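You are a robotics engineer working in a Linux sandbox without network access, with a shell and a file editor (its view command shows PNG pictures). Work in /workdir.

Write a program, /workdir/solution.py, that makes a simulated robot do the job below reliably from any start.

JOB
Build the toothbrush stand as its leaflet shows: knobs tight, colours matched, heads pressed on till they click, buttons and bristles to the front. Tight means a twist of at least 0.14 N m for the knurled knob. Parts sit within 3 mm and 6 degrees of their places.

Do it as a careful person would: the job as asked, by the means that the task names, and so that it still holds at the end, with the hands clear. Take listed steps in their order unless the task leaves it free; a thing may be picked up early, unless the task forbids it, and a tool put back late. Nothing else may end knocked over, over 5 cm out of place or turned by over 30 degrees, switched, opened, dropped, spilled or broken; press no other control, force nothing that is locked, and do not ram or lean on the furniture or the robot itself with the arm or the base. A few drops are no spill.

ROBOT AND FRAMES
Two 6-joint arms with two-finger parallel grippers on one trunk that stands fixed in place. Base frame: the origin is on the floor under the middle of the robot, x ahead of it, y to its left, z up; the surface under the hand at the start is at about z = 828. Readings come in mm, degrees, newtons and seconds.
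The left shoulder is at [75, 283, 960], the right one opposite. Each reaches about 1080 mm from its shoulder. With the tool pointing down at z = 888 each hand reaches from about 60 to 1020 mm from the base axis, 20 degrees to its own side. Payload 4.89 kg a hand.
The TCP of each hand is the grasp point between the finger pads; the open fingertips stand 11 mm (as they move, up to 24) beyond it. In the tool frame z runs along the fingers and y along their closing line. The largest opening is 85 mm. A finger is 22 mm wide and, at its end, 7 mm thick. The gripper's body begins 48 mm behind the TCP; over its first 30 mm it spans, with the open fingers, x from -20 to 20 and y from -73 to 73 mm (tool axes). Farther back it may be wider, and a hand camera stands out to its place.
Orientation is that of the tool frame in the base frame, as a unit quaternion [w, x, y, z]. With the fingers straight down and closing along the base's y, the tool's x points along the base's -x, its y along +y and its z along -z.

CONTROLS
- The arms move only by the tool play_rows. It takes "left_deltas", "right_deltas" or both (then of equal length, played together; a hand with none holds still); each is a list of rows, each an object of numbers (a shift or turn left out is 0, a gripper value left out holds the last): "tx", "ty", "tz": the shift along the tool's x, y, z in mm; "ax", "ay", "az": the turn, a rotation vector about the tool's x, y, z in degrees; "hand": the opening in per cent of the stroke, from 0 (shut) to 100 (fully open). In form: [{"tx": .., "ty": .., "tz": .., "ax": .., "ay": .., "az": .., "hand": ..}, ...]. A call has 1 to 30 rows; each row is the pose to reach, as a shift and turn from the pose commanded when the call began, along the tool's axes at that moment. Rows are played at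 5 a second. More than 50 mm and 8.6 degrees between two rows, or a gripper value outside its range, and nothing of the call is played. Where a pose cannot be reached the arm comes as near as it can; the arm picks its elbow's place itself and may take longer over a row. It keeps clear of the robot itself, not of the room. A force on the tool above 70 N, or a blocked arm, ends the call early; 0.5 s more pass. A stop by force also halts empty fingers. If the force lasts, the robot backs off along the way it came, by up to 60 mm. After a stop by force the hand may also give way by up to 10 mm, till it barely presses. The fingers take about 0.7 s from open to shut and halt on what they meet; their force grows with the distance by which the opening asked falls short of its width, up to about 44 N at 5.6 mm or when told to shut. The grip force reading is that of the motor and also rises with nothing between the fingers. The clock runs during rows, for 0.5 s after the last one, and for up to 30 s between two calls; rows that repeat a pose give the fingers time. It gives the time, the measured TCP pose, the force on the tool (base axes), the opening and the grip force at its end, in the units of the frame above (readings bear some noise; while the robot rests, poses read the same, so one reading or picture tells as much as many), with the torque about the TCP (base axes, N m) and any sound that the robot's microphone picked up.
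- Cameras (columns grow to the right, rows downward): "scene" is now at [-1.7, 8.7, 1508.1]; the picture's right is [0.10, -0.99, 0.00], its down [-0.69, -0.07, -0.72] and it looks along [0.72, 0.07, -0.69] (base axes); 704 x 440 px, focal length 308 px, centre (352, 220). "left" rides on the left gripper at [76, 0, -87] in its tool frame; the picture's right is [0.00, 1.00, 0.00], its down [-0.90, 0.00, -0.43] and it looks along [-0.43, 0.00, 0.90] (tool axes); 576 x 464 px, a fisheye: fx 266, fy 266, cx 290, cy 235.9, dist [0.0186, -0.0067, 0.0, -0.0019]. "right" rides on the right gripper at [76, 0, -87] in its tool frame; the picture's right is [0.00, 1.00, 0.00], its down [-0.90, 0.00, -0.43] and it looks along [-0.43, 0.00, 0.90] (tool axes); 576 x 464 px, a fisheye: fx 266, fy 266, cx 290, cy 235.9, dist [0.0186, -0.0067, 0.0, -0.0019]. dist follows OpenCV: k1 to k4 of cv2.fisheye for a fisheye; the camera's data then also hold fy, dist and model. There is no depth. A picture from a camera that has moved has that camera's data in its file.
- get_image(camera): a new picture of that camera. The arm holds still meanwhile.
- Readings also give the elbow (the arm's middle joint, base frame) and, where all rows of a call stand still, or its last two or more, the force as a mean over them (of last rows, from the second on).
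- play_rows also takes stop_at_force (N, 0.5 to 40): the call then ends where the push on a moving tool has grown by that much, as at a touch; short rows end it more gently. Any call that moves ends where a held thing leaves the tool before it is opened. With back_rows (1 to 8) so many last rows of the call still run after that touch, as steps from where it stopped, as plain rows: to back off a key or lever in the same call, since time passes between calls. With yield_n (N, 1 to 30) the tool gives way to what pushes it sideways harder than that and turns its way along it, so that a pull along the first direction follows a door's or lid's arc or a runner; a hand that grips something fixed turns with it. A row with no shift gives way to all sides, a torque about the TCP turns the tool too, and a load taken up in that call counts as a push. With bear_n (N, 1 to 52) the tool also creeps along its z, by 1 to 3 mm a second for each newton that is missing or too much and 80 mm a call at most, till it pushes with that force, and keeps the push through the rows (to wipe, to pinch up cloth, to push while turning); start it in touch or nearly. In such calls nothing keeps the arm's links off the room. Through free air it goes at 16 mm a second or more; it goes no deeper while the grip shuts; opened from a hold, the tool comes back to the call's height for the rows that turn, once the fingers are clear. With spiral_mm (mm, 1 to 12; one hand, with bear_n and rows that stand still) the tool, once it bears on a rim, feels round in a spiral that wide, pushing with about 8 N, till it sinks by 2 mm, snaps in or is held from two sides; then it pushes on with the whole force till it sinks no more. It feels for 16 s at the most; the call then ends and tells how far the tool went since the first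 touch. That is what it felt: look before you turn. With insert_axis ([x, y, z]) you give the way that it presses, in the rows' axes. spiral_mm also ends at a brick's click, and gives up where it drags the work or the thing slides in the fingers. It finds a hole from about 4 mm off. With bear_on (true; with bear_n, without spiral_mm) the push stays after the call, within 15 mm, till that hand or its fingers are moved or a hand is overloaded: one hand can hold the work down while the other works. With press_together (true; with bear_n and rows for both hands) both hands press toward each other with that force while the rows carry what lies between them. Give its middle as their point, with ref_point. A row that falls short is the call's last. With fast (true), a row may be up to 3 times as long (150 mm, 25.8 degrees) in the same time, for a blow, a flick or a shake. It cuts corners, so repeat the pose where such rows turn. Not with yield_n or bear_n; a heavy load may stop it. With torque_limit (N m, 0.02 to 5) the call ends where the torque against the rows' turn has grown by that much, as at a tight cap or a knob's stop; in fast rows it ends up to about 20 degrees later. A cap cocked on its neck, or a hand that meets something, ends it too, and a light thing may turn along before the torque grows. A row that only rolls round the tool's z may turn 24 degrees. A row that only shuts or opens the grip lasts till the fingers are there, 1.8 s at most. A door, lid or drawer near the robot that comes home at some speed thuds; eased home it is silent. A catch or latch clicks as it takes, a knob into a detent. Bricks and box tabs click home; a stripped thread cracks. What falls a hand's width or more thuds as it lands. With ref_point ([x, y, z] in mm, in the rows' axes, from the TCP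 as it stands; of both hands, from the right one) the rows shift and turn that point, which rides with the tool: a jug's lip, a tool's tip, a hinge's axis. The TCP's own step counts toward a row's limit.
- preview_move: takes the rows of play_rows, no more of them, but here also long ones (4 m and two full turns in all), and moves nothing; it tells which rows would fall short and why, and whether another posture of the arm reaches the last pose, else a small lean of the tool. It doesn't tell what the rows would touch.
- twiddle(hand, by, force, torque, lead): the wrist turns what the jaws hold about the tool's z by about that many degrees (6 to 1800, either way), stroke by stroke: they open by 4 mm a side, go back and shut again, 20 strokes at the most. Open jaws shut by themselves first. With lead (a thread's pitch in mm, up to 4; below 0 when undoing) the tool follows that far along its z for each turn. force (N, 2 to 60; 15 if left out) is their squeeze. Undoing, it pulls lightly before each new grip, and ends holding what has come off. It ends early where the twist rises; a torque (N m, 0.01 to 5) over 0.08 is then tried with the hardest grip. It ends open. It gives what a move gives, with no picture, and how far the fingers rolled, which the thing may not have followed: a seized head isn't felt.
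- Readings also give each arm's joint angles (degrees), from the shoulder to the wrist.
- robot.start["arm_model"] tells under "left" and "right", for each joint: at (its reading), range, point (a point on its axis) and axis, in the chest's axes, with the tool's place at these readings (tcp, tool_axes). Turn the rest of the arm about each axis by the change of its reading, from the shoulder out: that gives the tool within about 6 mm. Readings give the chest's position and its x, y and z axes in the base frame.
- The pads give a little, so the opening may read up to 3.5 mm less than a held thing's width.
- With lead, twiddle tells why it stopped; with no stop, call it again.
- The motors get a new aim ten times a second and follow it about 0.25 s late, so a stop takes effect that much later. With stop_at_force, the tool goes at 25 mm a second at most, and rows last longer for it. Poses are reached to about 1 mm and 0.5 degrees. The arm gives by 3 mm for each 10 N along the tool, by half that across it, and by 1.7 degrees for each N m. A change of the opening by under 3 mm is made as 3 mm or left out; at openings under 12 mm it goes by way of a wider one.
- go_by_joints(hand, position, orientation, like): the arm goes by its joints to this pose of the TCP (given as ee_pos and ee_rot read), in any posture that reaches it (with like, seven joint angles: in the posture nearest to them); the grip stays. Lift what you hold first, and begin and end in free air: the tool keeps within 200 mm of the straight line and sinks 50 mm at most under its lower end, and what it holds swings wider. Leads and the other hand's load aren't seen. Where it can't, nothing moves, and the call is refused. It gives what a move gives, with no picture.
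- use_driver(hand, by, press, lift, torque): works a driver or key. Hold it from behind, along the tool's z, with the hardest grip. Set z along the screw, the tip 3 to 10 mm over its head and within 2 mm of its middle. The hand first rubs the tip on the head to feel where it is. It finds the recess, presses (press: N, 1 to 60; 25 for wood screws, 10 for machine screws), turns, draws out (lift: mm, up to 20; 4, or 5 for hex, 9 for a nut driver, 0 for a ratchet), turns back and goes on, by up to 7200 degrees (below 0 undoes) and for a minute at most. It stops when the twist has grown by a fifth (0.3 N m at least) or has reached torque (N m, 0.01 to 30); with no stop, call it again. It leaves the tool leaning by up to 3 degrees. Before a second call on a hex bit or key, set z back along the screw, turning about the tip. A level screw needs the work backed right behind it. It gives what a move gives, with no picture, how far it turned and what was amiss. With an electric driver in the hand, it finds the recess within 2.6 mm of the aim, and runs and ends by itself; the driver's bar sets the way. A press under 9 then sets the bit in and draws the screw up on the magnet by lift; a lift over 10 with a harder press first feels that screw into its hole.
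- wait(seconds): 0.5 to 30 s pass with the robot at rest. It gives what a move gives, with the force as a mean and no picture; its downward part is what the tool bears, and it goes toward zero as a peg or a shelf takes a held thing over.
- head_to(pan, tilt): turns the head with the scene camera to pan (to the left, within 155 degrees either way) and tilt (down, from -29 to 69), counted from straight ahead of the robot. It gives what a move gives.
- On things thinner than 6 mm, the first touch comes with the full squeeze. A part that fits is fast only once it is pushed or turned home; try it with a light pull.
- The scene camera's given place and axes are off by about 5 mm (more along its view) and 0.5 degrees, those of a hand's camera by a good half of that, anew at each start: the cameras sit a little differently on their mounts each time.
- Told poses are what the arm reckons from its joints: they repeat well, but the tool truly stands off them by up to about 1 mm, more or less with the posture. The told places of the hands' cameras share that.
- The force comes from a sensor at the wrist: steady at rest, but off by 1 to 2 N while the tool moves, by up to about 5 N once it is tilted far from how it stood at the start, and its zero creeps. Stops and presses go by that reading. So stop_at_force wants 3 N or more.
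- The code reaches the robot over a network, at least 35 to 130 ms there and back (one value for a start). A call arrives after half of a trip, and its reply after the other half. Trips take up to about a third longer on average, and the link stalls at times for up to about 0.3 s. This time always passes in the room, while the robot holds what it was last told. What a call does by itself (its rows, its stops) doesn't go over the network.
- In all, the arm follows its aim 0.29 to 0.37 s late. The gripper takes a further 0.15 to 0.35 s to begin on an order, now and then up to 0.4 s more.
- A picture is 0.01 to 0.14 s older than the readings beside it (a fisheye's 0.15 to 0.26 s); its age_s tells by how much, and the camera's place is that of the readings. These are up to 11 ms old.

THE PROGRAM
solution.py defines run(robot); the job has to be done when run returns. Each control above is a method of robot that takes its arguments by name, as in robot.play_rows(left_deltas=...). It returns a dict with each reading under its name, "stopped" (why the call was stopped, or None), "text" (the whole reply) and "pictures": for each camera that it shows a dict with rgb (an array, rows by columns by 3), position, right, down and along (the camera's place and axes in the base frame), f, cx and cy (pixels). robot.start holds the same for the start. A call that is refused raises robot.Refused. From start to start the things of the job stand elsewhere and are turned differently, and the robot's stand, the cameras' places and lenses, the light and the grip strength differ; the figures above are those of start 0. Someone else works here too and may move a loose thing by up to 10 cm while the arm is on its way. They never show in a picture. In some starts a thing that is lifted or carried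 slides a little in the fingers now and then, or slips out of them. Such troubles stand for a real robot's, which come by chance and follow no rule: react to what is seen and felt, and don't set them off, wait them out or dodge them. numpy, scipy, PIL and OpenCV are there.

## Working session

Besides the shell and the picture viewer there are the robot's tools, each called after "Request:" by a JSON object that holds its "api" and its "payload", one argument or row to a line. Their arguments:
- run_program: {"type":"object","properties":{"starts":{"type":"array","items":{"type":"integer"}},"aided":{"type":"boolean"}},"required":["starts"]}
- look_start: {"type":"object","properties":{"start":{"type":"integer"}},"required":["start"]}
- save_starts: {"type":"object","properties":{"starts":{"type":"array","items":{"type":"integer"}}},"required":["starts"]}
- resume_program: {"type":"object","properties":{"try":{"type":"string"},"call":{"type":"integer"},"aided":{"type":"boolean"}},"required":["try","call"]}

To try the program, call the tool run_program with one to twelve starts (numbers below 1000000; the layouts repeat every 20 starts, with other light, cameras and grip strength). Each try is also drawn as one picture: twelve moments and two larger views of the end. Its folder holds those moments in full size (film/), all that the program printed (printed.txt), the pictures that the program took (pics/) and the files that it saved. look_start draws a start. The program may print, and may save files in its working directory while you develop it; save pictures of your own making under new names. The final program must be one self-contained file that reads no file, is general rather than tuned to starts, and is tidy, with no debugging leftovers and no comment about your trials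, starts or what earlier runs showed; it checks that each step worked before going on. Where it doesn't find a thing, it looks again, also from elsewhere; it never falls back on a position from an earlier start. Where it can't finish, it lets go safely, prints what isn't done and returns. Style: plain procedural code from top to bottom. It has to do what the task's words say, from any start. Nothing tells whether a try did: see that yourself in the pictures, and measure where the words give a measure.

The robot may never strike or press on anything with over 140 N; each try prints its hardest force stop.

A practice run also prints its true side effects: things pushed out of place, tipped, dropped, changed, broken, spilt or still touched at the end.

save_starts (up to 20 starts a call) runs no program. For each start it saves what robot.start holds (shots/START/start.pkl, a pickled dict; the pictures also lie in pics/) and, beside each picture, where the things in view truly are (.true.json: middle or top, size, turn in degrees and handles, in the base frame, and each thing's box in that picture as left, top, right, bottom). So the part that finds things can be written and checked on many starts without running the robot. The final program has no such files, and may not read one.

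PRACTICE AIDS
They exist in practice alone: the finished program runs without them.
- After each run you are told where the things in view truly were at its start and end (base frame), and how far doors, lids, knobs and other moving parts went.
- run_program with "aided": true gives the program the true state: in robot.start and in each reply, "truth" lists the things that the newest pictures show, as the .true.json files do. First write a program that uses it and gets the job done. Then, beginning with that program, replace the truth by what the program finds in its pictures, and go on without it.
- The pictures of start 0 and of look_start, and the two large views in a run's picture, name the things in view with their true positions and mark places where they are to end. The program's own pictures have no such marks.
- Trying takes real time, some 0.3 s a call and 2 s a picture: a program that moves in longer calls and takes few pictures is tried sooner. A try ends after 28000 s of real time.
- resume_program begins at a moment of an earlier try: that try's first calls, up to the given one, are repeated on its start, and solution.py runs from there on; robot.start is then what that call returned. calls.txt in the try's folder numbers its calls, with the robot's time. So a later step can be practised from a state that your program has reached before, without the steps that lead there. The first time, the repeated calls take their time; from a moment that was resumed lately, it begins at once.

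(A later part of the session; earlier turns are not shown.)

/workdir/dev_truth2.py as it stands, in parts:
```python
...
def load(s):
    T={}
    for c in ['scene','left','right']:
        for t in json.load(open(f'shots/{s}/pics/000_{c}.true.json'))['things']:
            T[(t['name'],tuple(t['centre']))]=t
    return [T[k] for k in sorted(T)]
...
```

View /workdir/v/sc0.png

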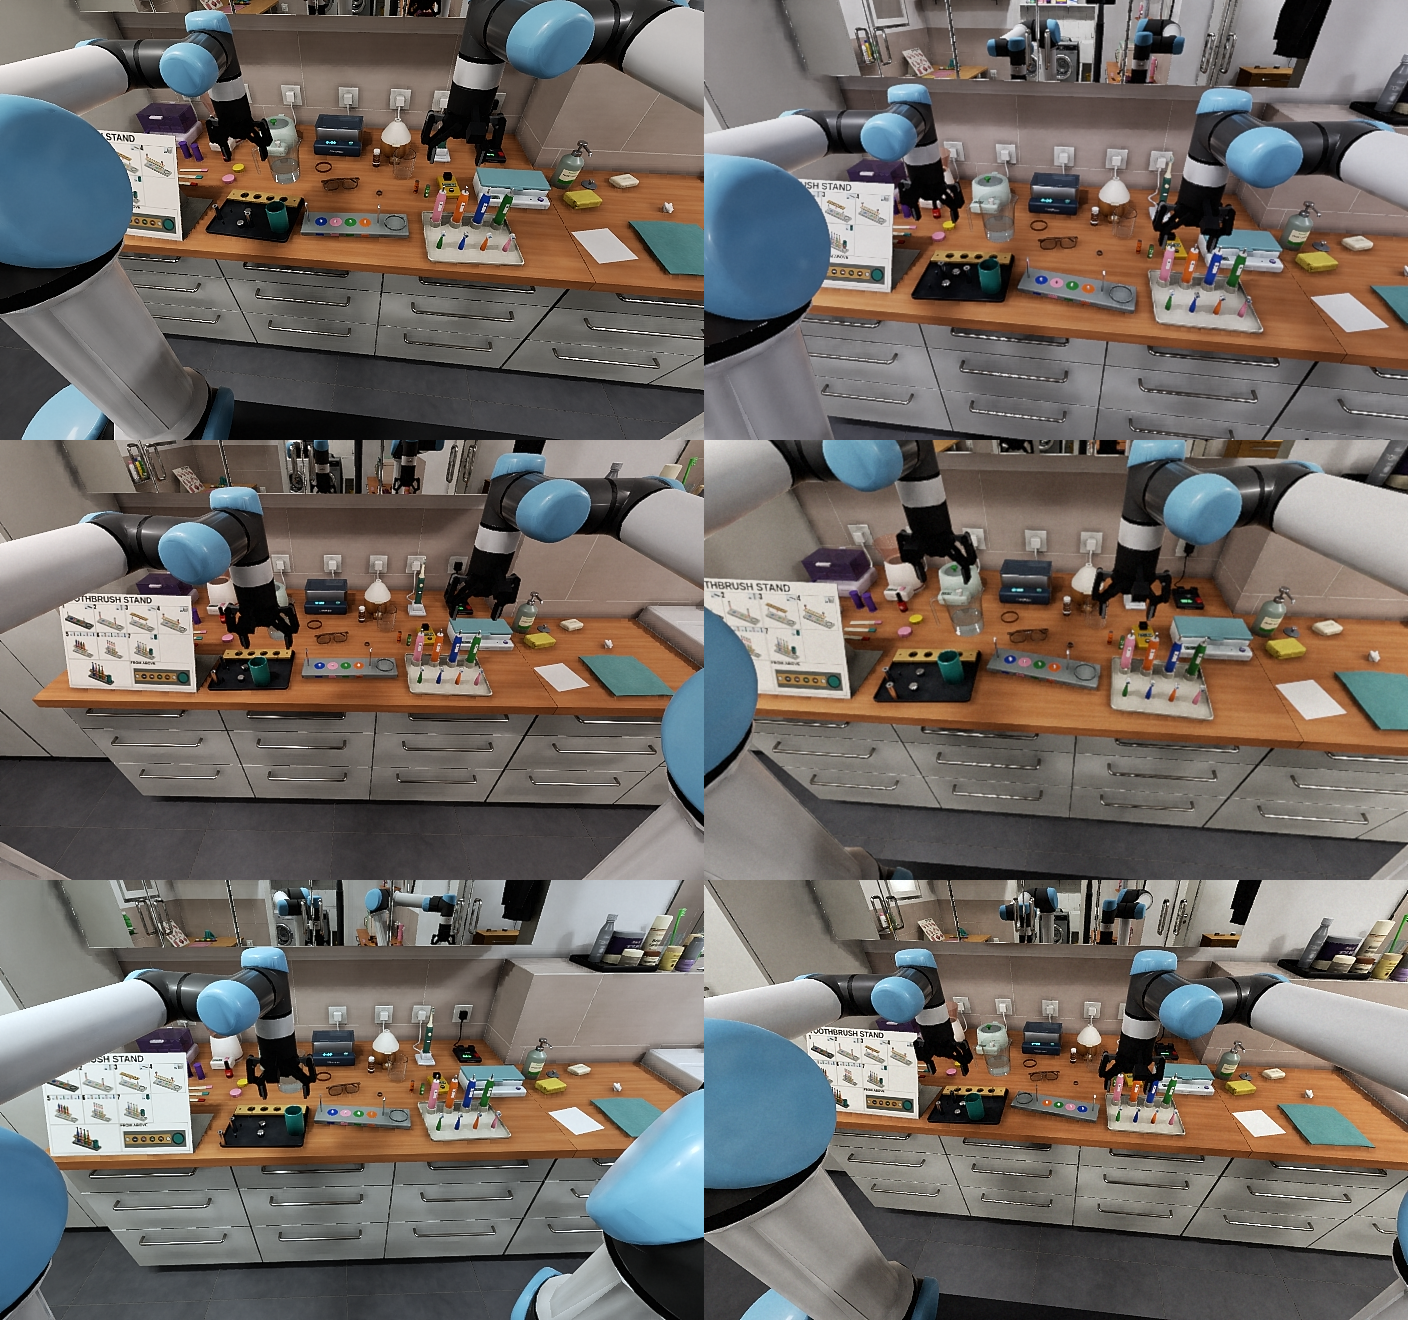

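```bash
cd /workdir; cat > devlib.py <<'E'
import numpy as np, cv2, json, pickle
def ray(p,u,v):
    x=(u-p['cx'])/p['f']; y=(v-p['cy'])/p.get('fy',p['f'])
    if p.get('model')=='fisheye':
        r=np.hypot(x,y); k=p['dist']; t=r
        for _ in range(10): t=r/(1+k[0]*t**2+k[1]*t**4+k[2]*t**6+k[3]*t**8)
        d=np.array([np.sin(t)*x/max(r,1e-9),np.sin(t)*y/max(r,1e-9),np.cos(t)])
    else: d=np.array([x,y,1.])
    return d[0]*np.array(p['right'])+d[1]*np.array(p['down'])+d[2]*np.array(p['along'])
def hit(p,u,v,z):
    d=ray(p,u,v); o=np.array(p['position']); return o+d*(z-o[2])/d[2]
def start(s): return pickle.load(open(f'/workdir/shots/{s}/start.pkl','rb'))
E
python3 -c "
from devlib import *
p=start(2)['pictures']['scene']
cv2.imwrite('v/a.png',cv2.resize(p['rgb'][140:270,40:330,::-1],None,fx=5,fy=5,interpolation=cv2.INTER_CUBIC))
print(hit(p,68,251,828),hit(p,196,251,828))
for z in (1000,1030,1060): print(hit(p,61,157,z),hit(p,190,156,z))
"
```

```text
[665.44775962 936.63592714 828.        ] [673.54943914 521.24827635 828.        ]
[ 979.97812661 1100.03389942 1000.        ] [ 997.19804265  625.29822584 1000.        ]
[ 923.03123514 1036.06570493 1030.        ] [ 939.24824401  588.97916784 1030.        ]
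[ 866.08434366  972.09751044 1060.        ] [ 881.29844537  552.66010984 1060.        ]
```

View /workdir/v/a.png

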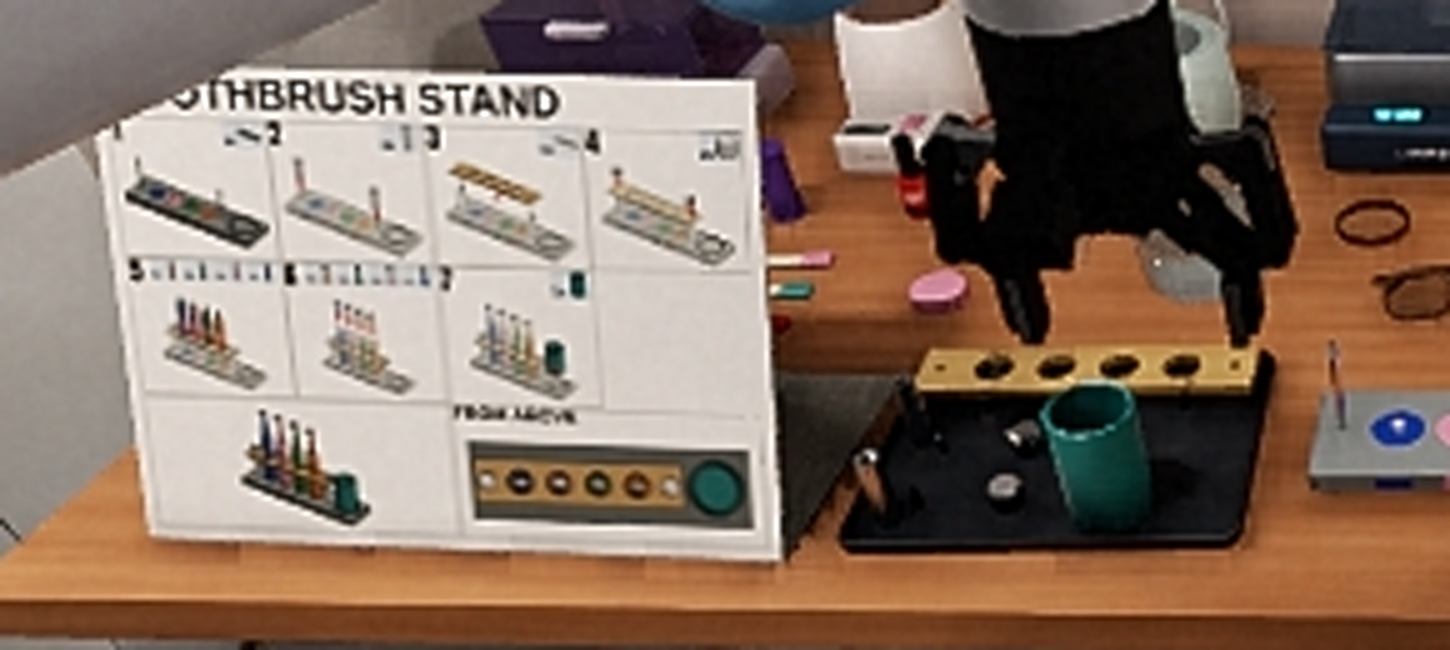

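```bash
cd /workdir; cat > explib.py <<'E'
import numpy as np, cv2
from scipy.spatial.transform import Rotation as Rot
DOWN=np.diag([-1.,1.,-1.])
S={}
def rz(a): return Rot.from_euler('z',a,degrees=True).as_matrix()
def ry(a): return Rot.from_euler('y',a,degrees=True).as_matrix()
def rx(a): return Rot.from_euler('x',a,degrees=True).as_matrix()
def meas(h,r=None):
    r=r or S['last']; q=r[h+'_ee_rot']
    return np.array(r[h+'_ee_pos'],float),Rot.from_quat([q[1],q[2],q[3],q[0]]).as_matrix()
def init(robot):
    S['robot']=robot; S['last']=robot.start
    for h in('left','right'): S[h]=meas(h)
def move(h,p,R=None,hand=None,step=45,astep=8,**kw):
    robot=S['robot']; p=np.array(p,float)
    while True:
        p0,R0=S[h]; R1=R0 if R is None else R
        d=R0.T@(p-p0); a=Rot.from_matrix(R0.T@R1).as_rotvec(degrees=True)
        n=max(1,int(np.ceil(max(np.linalg.norm(d)/step,np.linalg.norm(a)/astep))))
        m=min(n,30); rows=[]
        for i in range(1,m+1):
            row=dict(zip(('tx','ty','tz','ax','ay','az'),[float(v) for v in np.r_[d,a]*i/n]))
            if hand is not None: row['hand']=float(hand)
            rows.append(row)
        r=robot.play_rows(**{h+'_deltas':rows},**kw); S['last']=r
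        if r['stopped']:
            print('STOP',r['stopped']); S[h]=meas(h); return r
        S[h]=(p0+R0@d*m/n,R0@Rot.from_rotvec(a*m/n,degrees=True).as_matrix())
        if m==n:
            e=meas(h)[0]-p
            if np.linalg.norm(e)>2: print('short',h,p,e,r['text'][:0])
            return r
def pic(c):
    r=S['robot'].get_image(camera=c); return r['pictures'][c]
def campose(h,c,R):
    return np.array(c,float)-R@np.array([76,0,-87.])
E
cat explib.py > solution.py; cat >> solution.py <<'E'
def run(robot):
    init(robot)
    r=move('left',[520,400,1130]); print(r['text']); print(r.keys(), r['pictures'].keys())
    R=ry(-40)@DOWN
    move('left',campose('left',[500,620,1060],R),R)
    for c in ([560,620,1070],[560,730,1070],[560,840,1070],[520,840,990],[520,730,990],[520,620,990],[500,620,930],[500,840,930]):
        move('left',campose('left',c,R),R); pic('left')
    move('left',campose('left',[450,620,1060],R),R)
    move('left',campose('left',[520,400,1000],R),R); pic('left')
    move('left',[700,400,1000],DOWN); pic('left')
    move('left',[790,400,950],DOWN); pic('left')
    move('left',[790,100,1000],DOWN); pic('left')
    move('left',campose('left',[560,80,1000],R),R); pic('left')
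    move('left',campose('left',[600,80,920],ry(-60)@DOWN),ry(-60)@DOWN); pic('left')
    move('right',campose('right',[520,-300,1000],R),R); pic('right')
    move('right',campose('right',[540,-300,930],ry(-60)@DOWN),ry(-60)@DOWN); pic('right')
    move('right',[600,-300,1100],DOWN)
    move('right',[780,-300,1040],DOWN); pic('right')
    move('right',[860,-300,1040],DOWN); pic('right')
    print(S['last']['text'])
E
```

```text
(no output)
```

Request:
{"api": "run_program", "payload": {
  "starts": [2],
  "aided": true
}}

```text
start 2: the program ran to its end; ended at 42 s after 40 calls; force stops 0; side effects: none; picture: runs/003_start2/film.png
truly, at the start (base frame, mm): toothbrush stand base middle [778.0, 24.0, 876.0], turned -88.0 degrees; spacer tube middle [696.0, 456.0, 859.0], turned -92.0 degrees; spacer tube middle [777.0, 463.0, 859.0], turned -164.0 degrees; bamboo rack plate middle [835.0, 358.0, 850.0], turned -88.0 degrees; rinsing beaker middle [713.0, 313.0, 874.0], turned -47.0 degrees; blue brush handle middle [810.0, -336.0, 907.0], turned -92.0 degrees; pink brush handle middle [813.0, -212.0, 907.0], turned -92.0 degrees; green brush handle middle [808.0, -398.0, 907.0], turned -92.0 degrees; orange brush handle middle [812.0, -274.0, 907.0], turned -92.0 degrees; knurled knob middle [714.0, 383.0, 841.0], turned -88.0 degrees; knurled knob middle [769.0, 385.0, 841.0], turned -88.0 degrees; blue brush head middle [715.0, -271.0, 866.0], turned -92.0 degrees; pink brush head middle [711.0, -395.0, 866.0], turned -92.0 degrees; green brush head middle [717.0, -209.0, 866.0], turned -92.0 degrees; orange brush head middle [713.0, -333.0, 866.0], turned -92.0 degrees; toothbrush tray middle [761.0, -304.0, 841.0], turned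 -92.0 degrees
truly, at the end (base frame, mm): toothbrush stand base middle [778.0, 24.0, 876.0], turned -88.0 degrees; spacer tube middle [777.0, 463.0, 859.0], turned -164.0 degrees; bamboo rack plate middle [835.0, 358.0, 850.0], turned -88.0 degrees; rinsing beaker middle [767.0, 300.0, 874.0], turned -45.0 degrees; blue brush handle middle [810.0, -336.0, 907.0], turned -92.0 degrees; pink brush handle middle [813.0, -212.0, 907.0], turned -92.0 degrees; green brush handle middle [808.0, -398.0, 907.0], turned -92.0 degrees; orange brush handle middle [812.0, -274.0, 907.0], turned -92.0 degrees; knurled knob middle [769.0, 385.0, 841.0], turned -88.0 degrees; blue brush head middle [715.0, -271.0, 866.0], turned -92.0 degrees; pink brush head middle [711.0, -395.0, 866.0], turned -92.0 degrees; green brush head middle [717.0, -209.0, 866.0], turned -92.0 degrees; orange brush head middle [713.0, -333.0, 866.0], turned -92.0 degrees; battery tester test button middle [946.0, -284.0, 851.0], slid to -0.0 (shut 0.0, open 3.0); rechargeable battery middle [930.0, -200.0, 853.0], turned -80.0 degrees; toothbrush tray middle [761.0, -304.0, 841.0], turned -92.0 degrees
truly, parts that move: battery tester test button slides from 0 (shut) to 3 (open) mm: -0 at the start, -0 to -0 on the way, -0 at the end
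time: 1.7
left_ee_pos: [519.6, 400.1, 1129.8]
left_ee_rot: [0.0, 0.0, 1.0, -0.002]
left_contact_force: [0.6, -0.2, -0.6]
left_ft_torque: [0.03, 0.09, -0.01]
left_opening: 85.3
left_gripper_force: 0.1
left_joint angles: [-14.5, -7.0, 0.0, 98.4, 91.4, 89.8, -14.5]
left_elbow: [11.9, 400.1, 1382.1]
right_ee_pos: [585.1, -263.1, 1170.4]
right_ee_rot: [0.0, 0.0, 1.0, 0.0]
right_contact_force: [0.2, 0.0, 0.4]
right_ft_torque: [-0.02, 0.02, 0.01]
right_opening: 85.3
right_gripper_force: 0.1
right_joint angles: [2.5, 5.4, 0.0, 80.3, 85.8, 90.0, 2.5]
right_elbow: [99.9, -411.1, 1383.2]
left joints allow a turn about the tool's z of: [160.0, -190.0]
chest position: [-0.1, -0.1, 960.0]
chest axes: [[1.0, 0.0001, 0.0], [-0.0001, 1.0, 0.0], [0.0, 0.0, 1.0]]
head pan, tilt: [1.1, 39.3]
dict_keys(['stopped', 'text', 'time', 'left_ee_pos', 'left_ee_rot', 'left_contact_force', 'left_ft_torque', 'left_opening', 'left_gripper_force', 'left_joint angles', 'left_elbow', 'right_ee_pos', 'right_ee_rot', 'right_contact_force', 'right_ft_torque', 'right_opening', 'right_gripper_force', 'right_joint angles', 'right_elbow', "left joints allow a turn about the tool's z of", 'chest position', 'chest axes', 'head pan, tilt', 'truth', 'pictures']) dict_keys([])
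time: 42.2
left_ee_pos: [713.8, 81.1, 942.4]
left_ee_rot: [0.499, 0.001, 0.866, -0.002]
left_contact_force: [1.5, 1.2, -2.2]
left_ft_torque: [-0.04, -0.2, -0.11]
left_opening: 85.3
left_gripper_force: 0.0
left_joint angles: [23.4, 37.6, 0.0, 106.5, 201.9, 110.0, 12.2]
left_elbow: [295.1, 311.0, 1296.9]
right_ee_pos: [859.9, -299.6, 1039.9]
right_ee_rot: [-0.001, -0.001, 1.0, -0.001]
right_contact_force: [-0.5, 0.3, -0.1]
right_ft_torque: [-0.05, -0.08, 0.0]
right_opening: 85.3
right_gripper_force: 0.1
right_joint angles: [-1.0, 46.3, 0.0, 39.4, 85.7, 90.1, -1.1]
right_elbow: [368.2, -417.9, 1253.0]
right joints allow a turn about the tool's z of: [170.0, -170.0]
chest position: [-0.2, 0.0, 960.0]
chest axes: [[1.0, 0.0, 0.0001], [0.0, 1.0, -0.0001], [-0.0001, 0.0001, 1.0]]
head pan, tilt: [1.1, 39.3]
```

```bash
cd /workdir; ls runs/003_start2 runs/003_start2/pics | head -80; cat runs/003_start2/calls.txt | head -20; python3 -c "
import cv2,glob,numpy as np
fs=sorted(glob.glob('runs/003_start2/pics/*_left.png'))
print(fs)
ims=[cv2.rotate(cv2.imread(f),cv2.ROTATE_180) for f in fs]
cv2.imwrite('v/a.png',np.vstack([np.hstack(ims[i:i+3]) for i in (0,3,6)]))
"
```

```text
runs/003_start2:
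calls.txt
film
film.png
pics
printed.txt
solution.py

runs/003_start2/pics:
000_left.json
000_left.png
000_right.json
000_right.png
000_scene.json
000_scene.png
004_left.json
004_left.png
007_left.json
007_left.png
009_left.json
009_left.png
011_left.json
011_left.png
014_left.json
014_left.png
016_left.json
016_left.png
018_left.json
018_left.png
021_left.json
021_left.png
024_left.json
024_left.png
027_left.json
027_left.png
029_left.json
029_left.png
032_left.json
032_left.png
034_left.json
034_left.png
036_left.json
036_left.png
039_right.json
039_right.png
041_right.json
041_right.png
045_right.json
045_right.png
047_right.json
047_right.png
1 1.7 s play_rows
2 3.8 s play_rows
3 5.0 s play_rows
4 5.3 s get_image
5 6.9 s play_rows
6 7.1 s get_image
7 8.4 s play_rows
8 8.6 s get_image
9 9.7 s play_rows
10 9.9 s get_image
11 11.2 s play_rows
12 11.4 s get_image
13 12.7 s play_rows
14 12.9 s get_image
15 14.0 s play_rows
16 14.2 s get_image
17 16.8 s play_rows
18 16.9 s get_image
19 19.8 s play_rows
20 21.7 s play_rows
['runs/003_start2/pics/000_left.png', 'runs/003_start2/pics/004_left.png', 'runs/003_start2/pics/007_left.png', 'runs/003_start2/pics/009_left.png', 'runs/003_start2/pics/011_left.png', 'runs/003_start2/pics/014_left.png', 'runs/003_start2/pics/016_left.png', 'runs/003_start2/pics/018_left.png', 'runs/003_start2/pics/021_left.png', 'runs/003_start2/pics/024_left.png', 'runs/003_start2/pics/027_left.png', 'runs/003_start2/pics/029_left.png', 'runs/003_start2/pics/032_left.png', 'runs/003_start2/pics/034_left.png', 'runs/003_start2/pics/036_left.png']
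```

View /workdir/v/a.png

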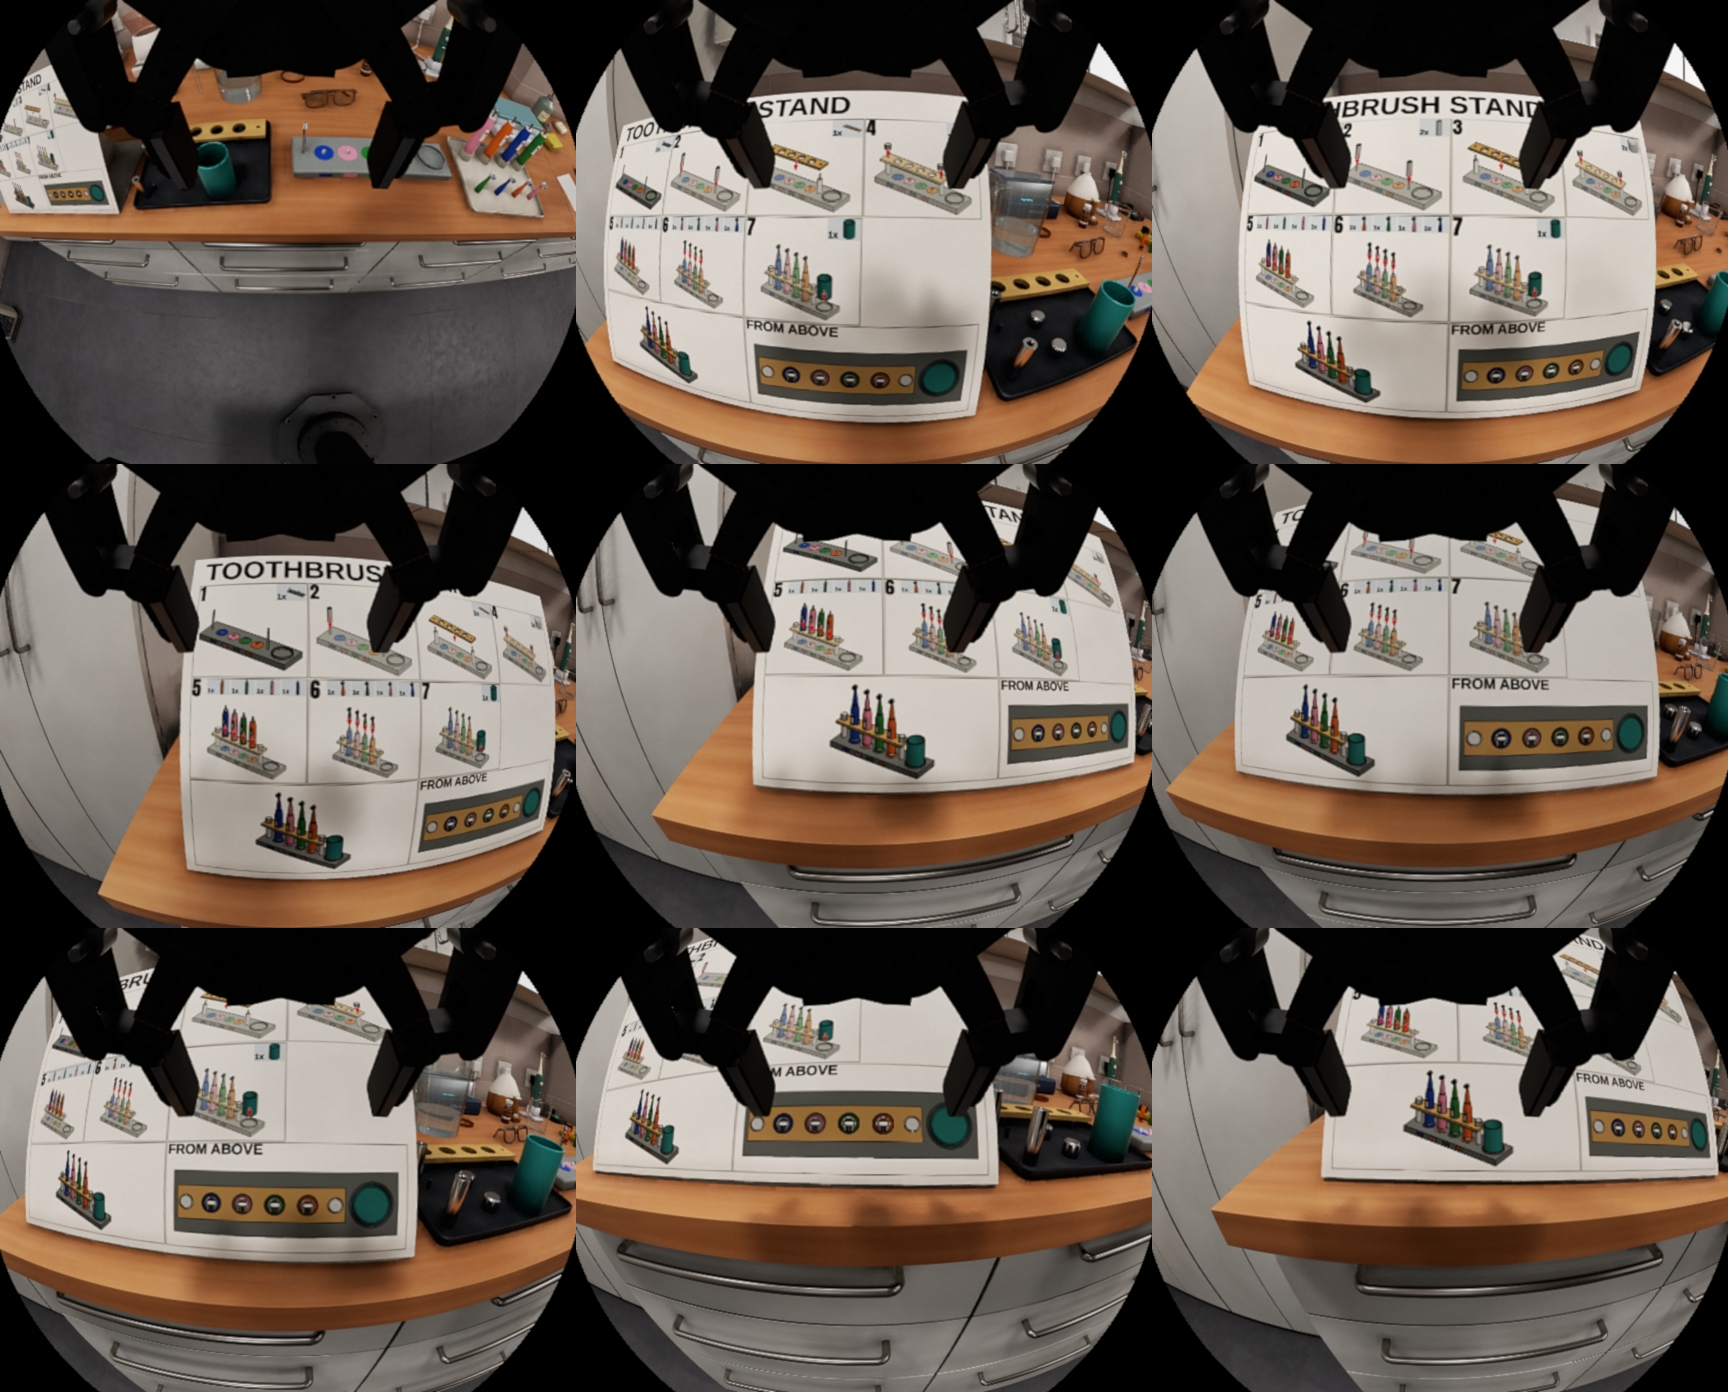

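```bash
cd /workdir; python3 -c "
import cv2,glob,numpy as np
L=lambda n:cv2.rotate(cv2.imread('runs/003_start2/pics/'+n+'.png'),cv2.ROTATE_180)
Z=lambda im,k:cv2.resize(im,None,fx=k,fy=k,interpolation=cv2.INTER_CUBIC)
a=Z(L('009_left')[110:410,180:400],3)
b=Z(L('004_left')[110:410,160:420],3)
cv2.imwrite('v/a.png',np.hstack([a,b]))
ims=[L(n) for n in '024_left 027_left 029_left 032_left 034_left 036_left 039_right 041_right 045_right'.split()]
cv2.imwrite('v/b.png',np.vstack([np.hstack(ims[i:i+3]) for i in (0,3,6)]))
"
```

```text
(no output)
```

View /workdir/v/a.png

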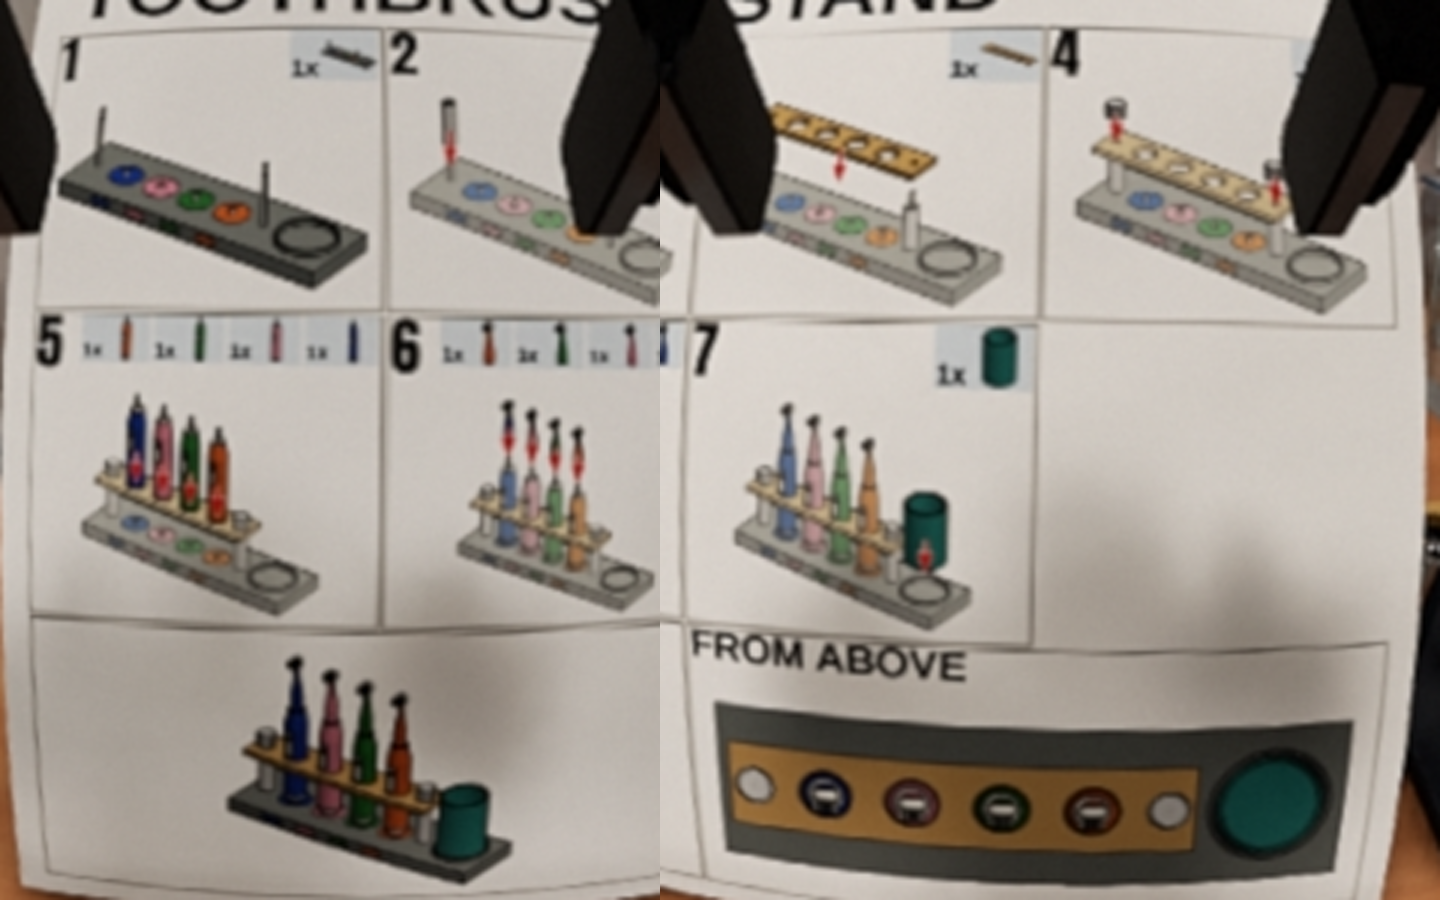

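View /workdir/v/b.png

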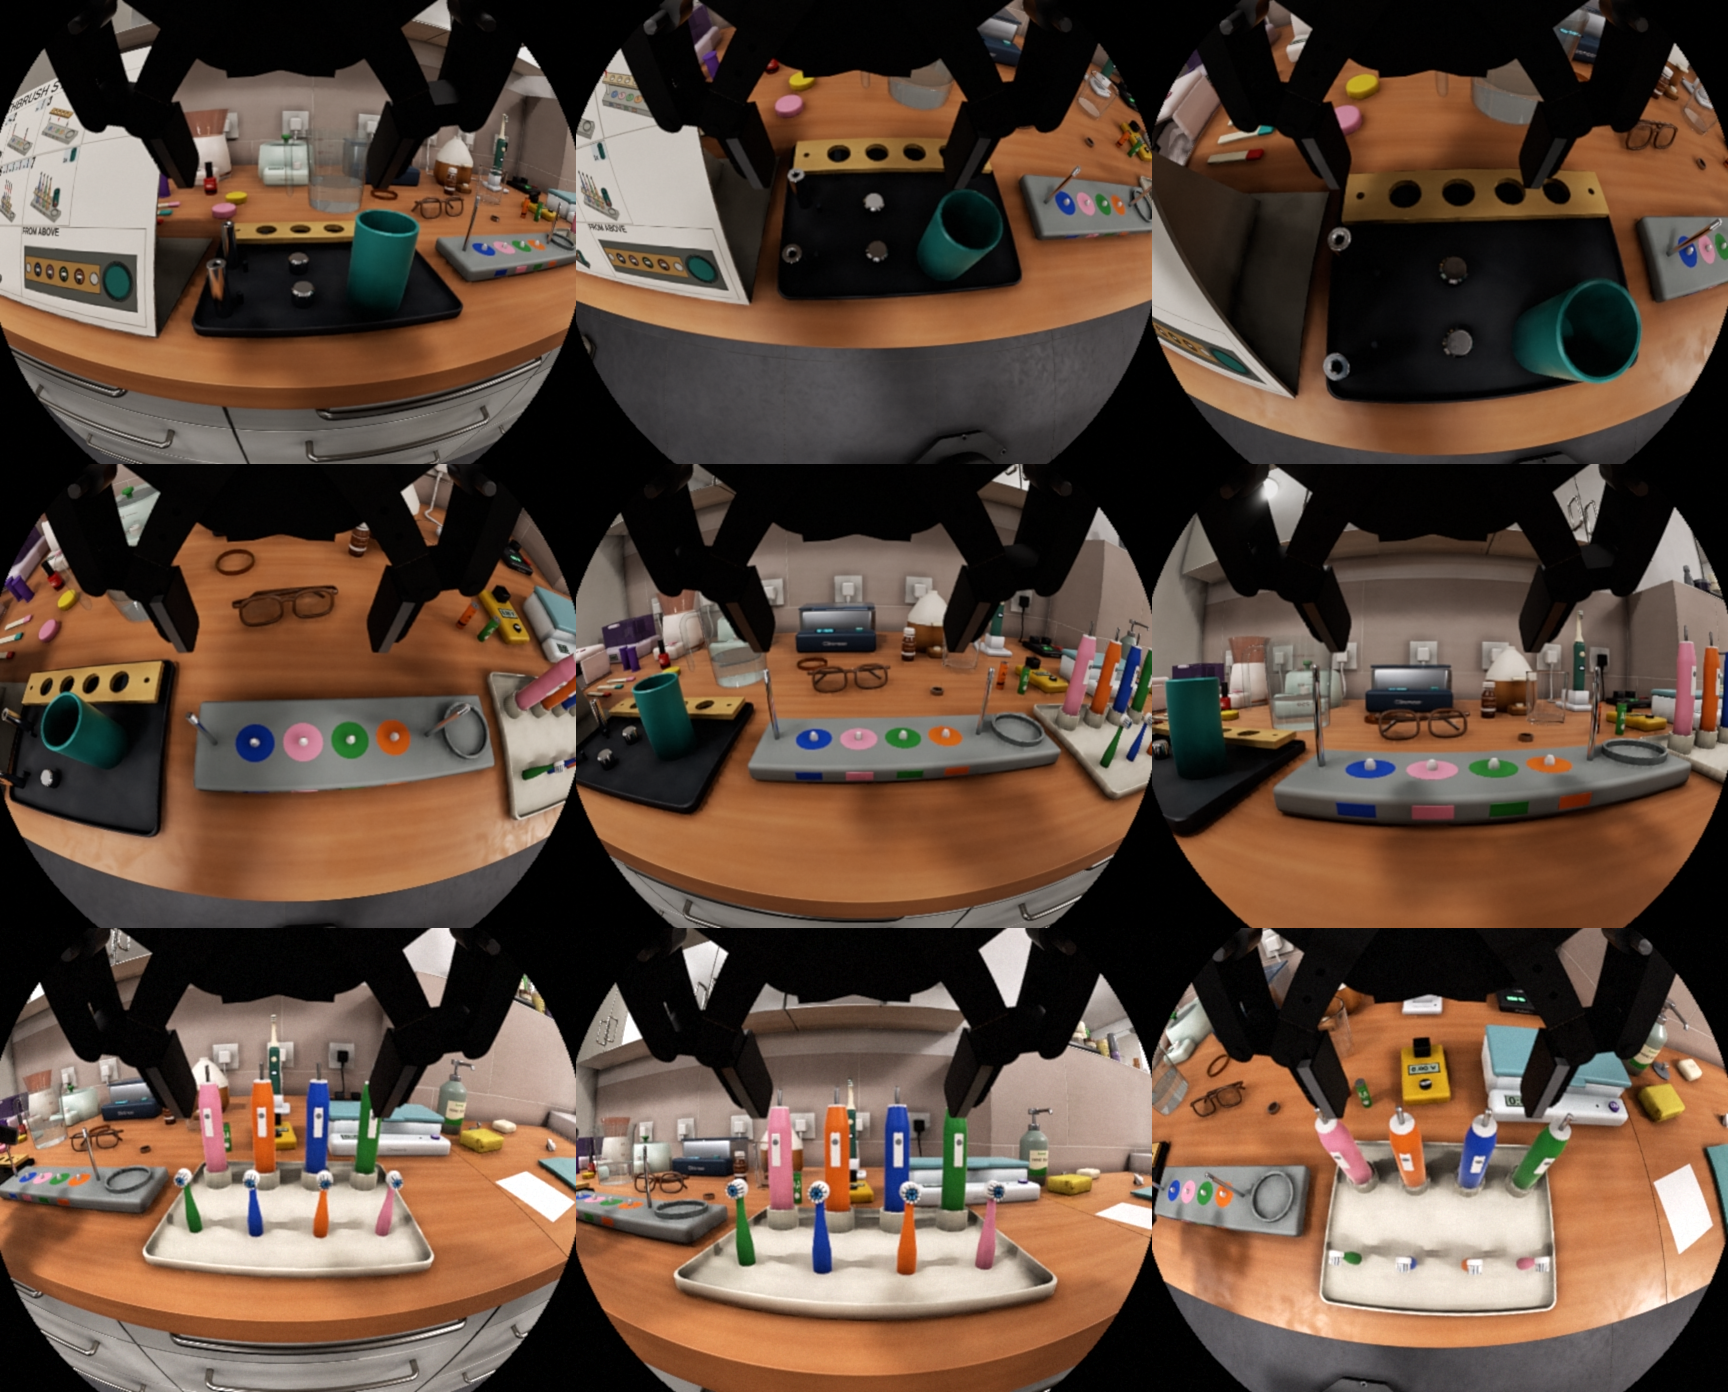

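```bash
cd /workdir; cat >> devlib.py <<'E'
def load(path):
    p=json.load(open(path+'.json'))
    for k in ('position','right','down','along','dist'):
        if k in p: p[k]=np.array(p[k],float)
    p['rgb']=cv2.imread(path+'.png')[:,:,::-1].copy()
    return p
def proj(p,X):
    d=np.asarray(X,float)-p['position']
    x,y,z=d@p['right'],d@p['down'],d@p['along']
    if p.get('model')=='fisheye':
        r=np.hypot(x,y)+1e-9; t=np.arctan2(r,z); k=p['dist']
        s=t*(1+k[0]*t**2+k[1]*t**4+k[2]*t**6+k[3]*t**8)/r
    else: s=1/np.maximum(z,1e-3)
    return np.stack([p['cx']+p['f']*x*s,p['cy']+p.get('fy',p['f'])*y*s],-1)
def plane(p,o,a,b,na,nb,res=4,grid=10):
    A=np.arange(-na,na,1/res); B=np.arange(-nb,nb,1/res)
    X=np.array(o,float)+A[None,:,None]*np.array(a,float)+B[:,None,None]*np.array(b,float)
    uv=proj(p,X).astype(np.float32)
    im=cv2.remap(p['rgb'],uv[...,0],uv[...,1],cv2.INTER_CUBIC)[:,:,::-1].copy()
    if grid:
        for g in range(-(int(na)//grid)*grid,int(na)+1,grid):
            x=int((g+na)*res); cv2.line(im,(x,0),(x,8),(0,255,255),1)
            if g%(2*grid)==0: cv2.putText(im,str(g),(x-10,20),0,0.35,(0,255,255),1)
        for g in range(-(int(nb)//grid)*grid,int(nb)+1,grid):
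            y=int((g+nb)*res); cv2.line(im,(0,y),(8,y),(0,255,255),1); cv2.putText(im,str(-g),(10,y+4),0,0.35,(0,255,255),1)
    return im
E
python3 -c "
from devlib import *
d='runs/003_start2/pics/'
a=np.array([np.cos(np.radians(-88)),np.sin(np.radians(-88)),0]); b=np.array([a[1],-a[0],0])
o=[778,24,848]
r=[plane(load(d+'032_left'),o,a,b,180,60), plane(load(d+'036_left'),[778,24,876],a,[0,0,-1],180,60),plane(load(d+'029_left'),[835,358,854],a,b,180,40),plane(load(d+'041_right'),[811,-305,910],[-0.035,-1,0],[0,0,-1],180,85)]
cv2.imwrite('v/a.png',np.vstack(r))
"
```

```text
(no output)
```

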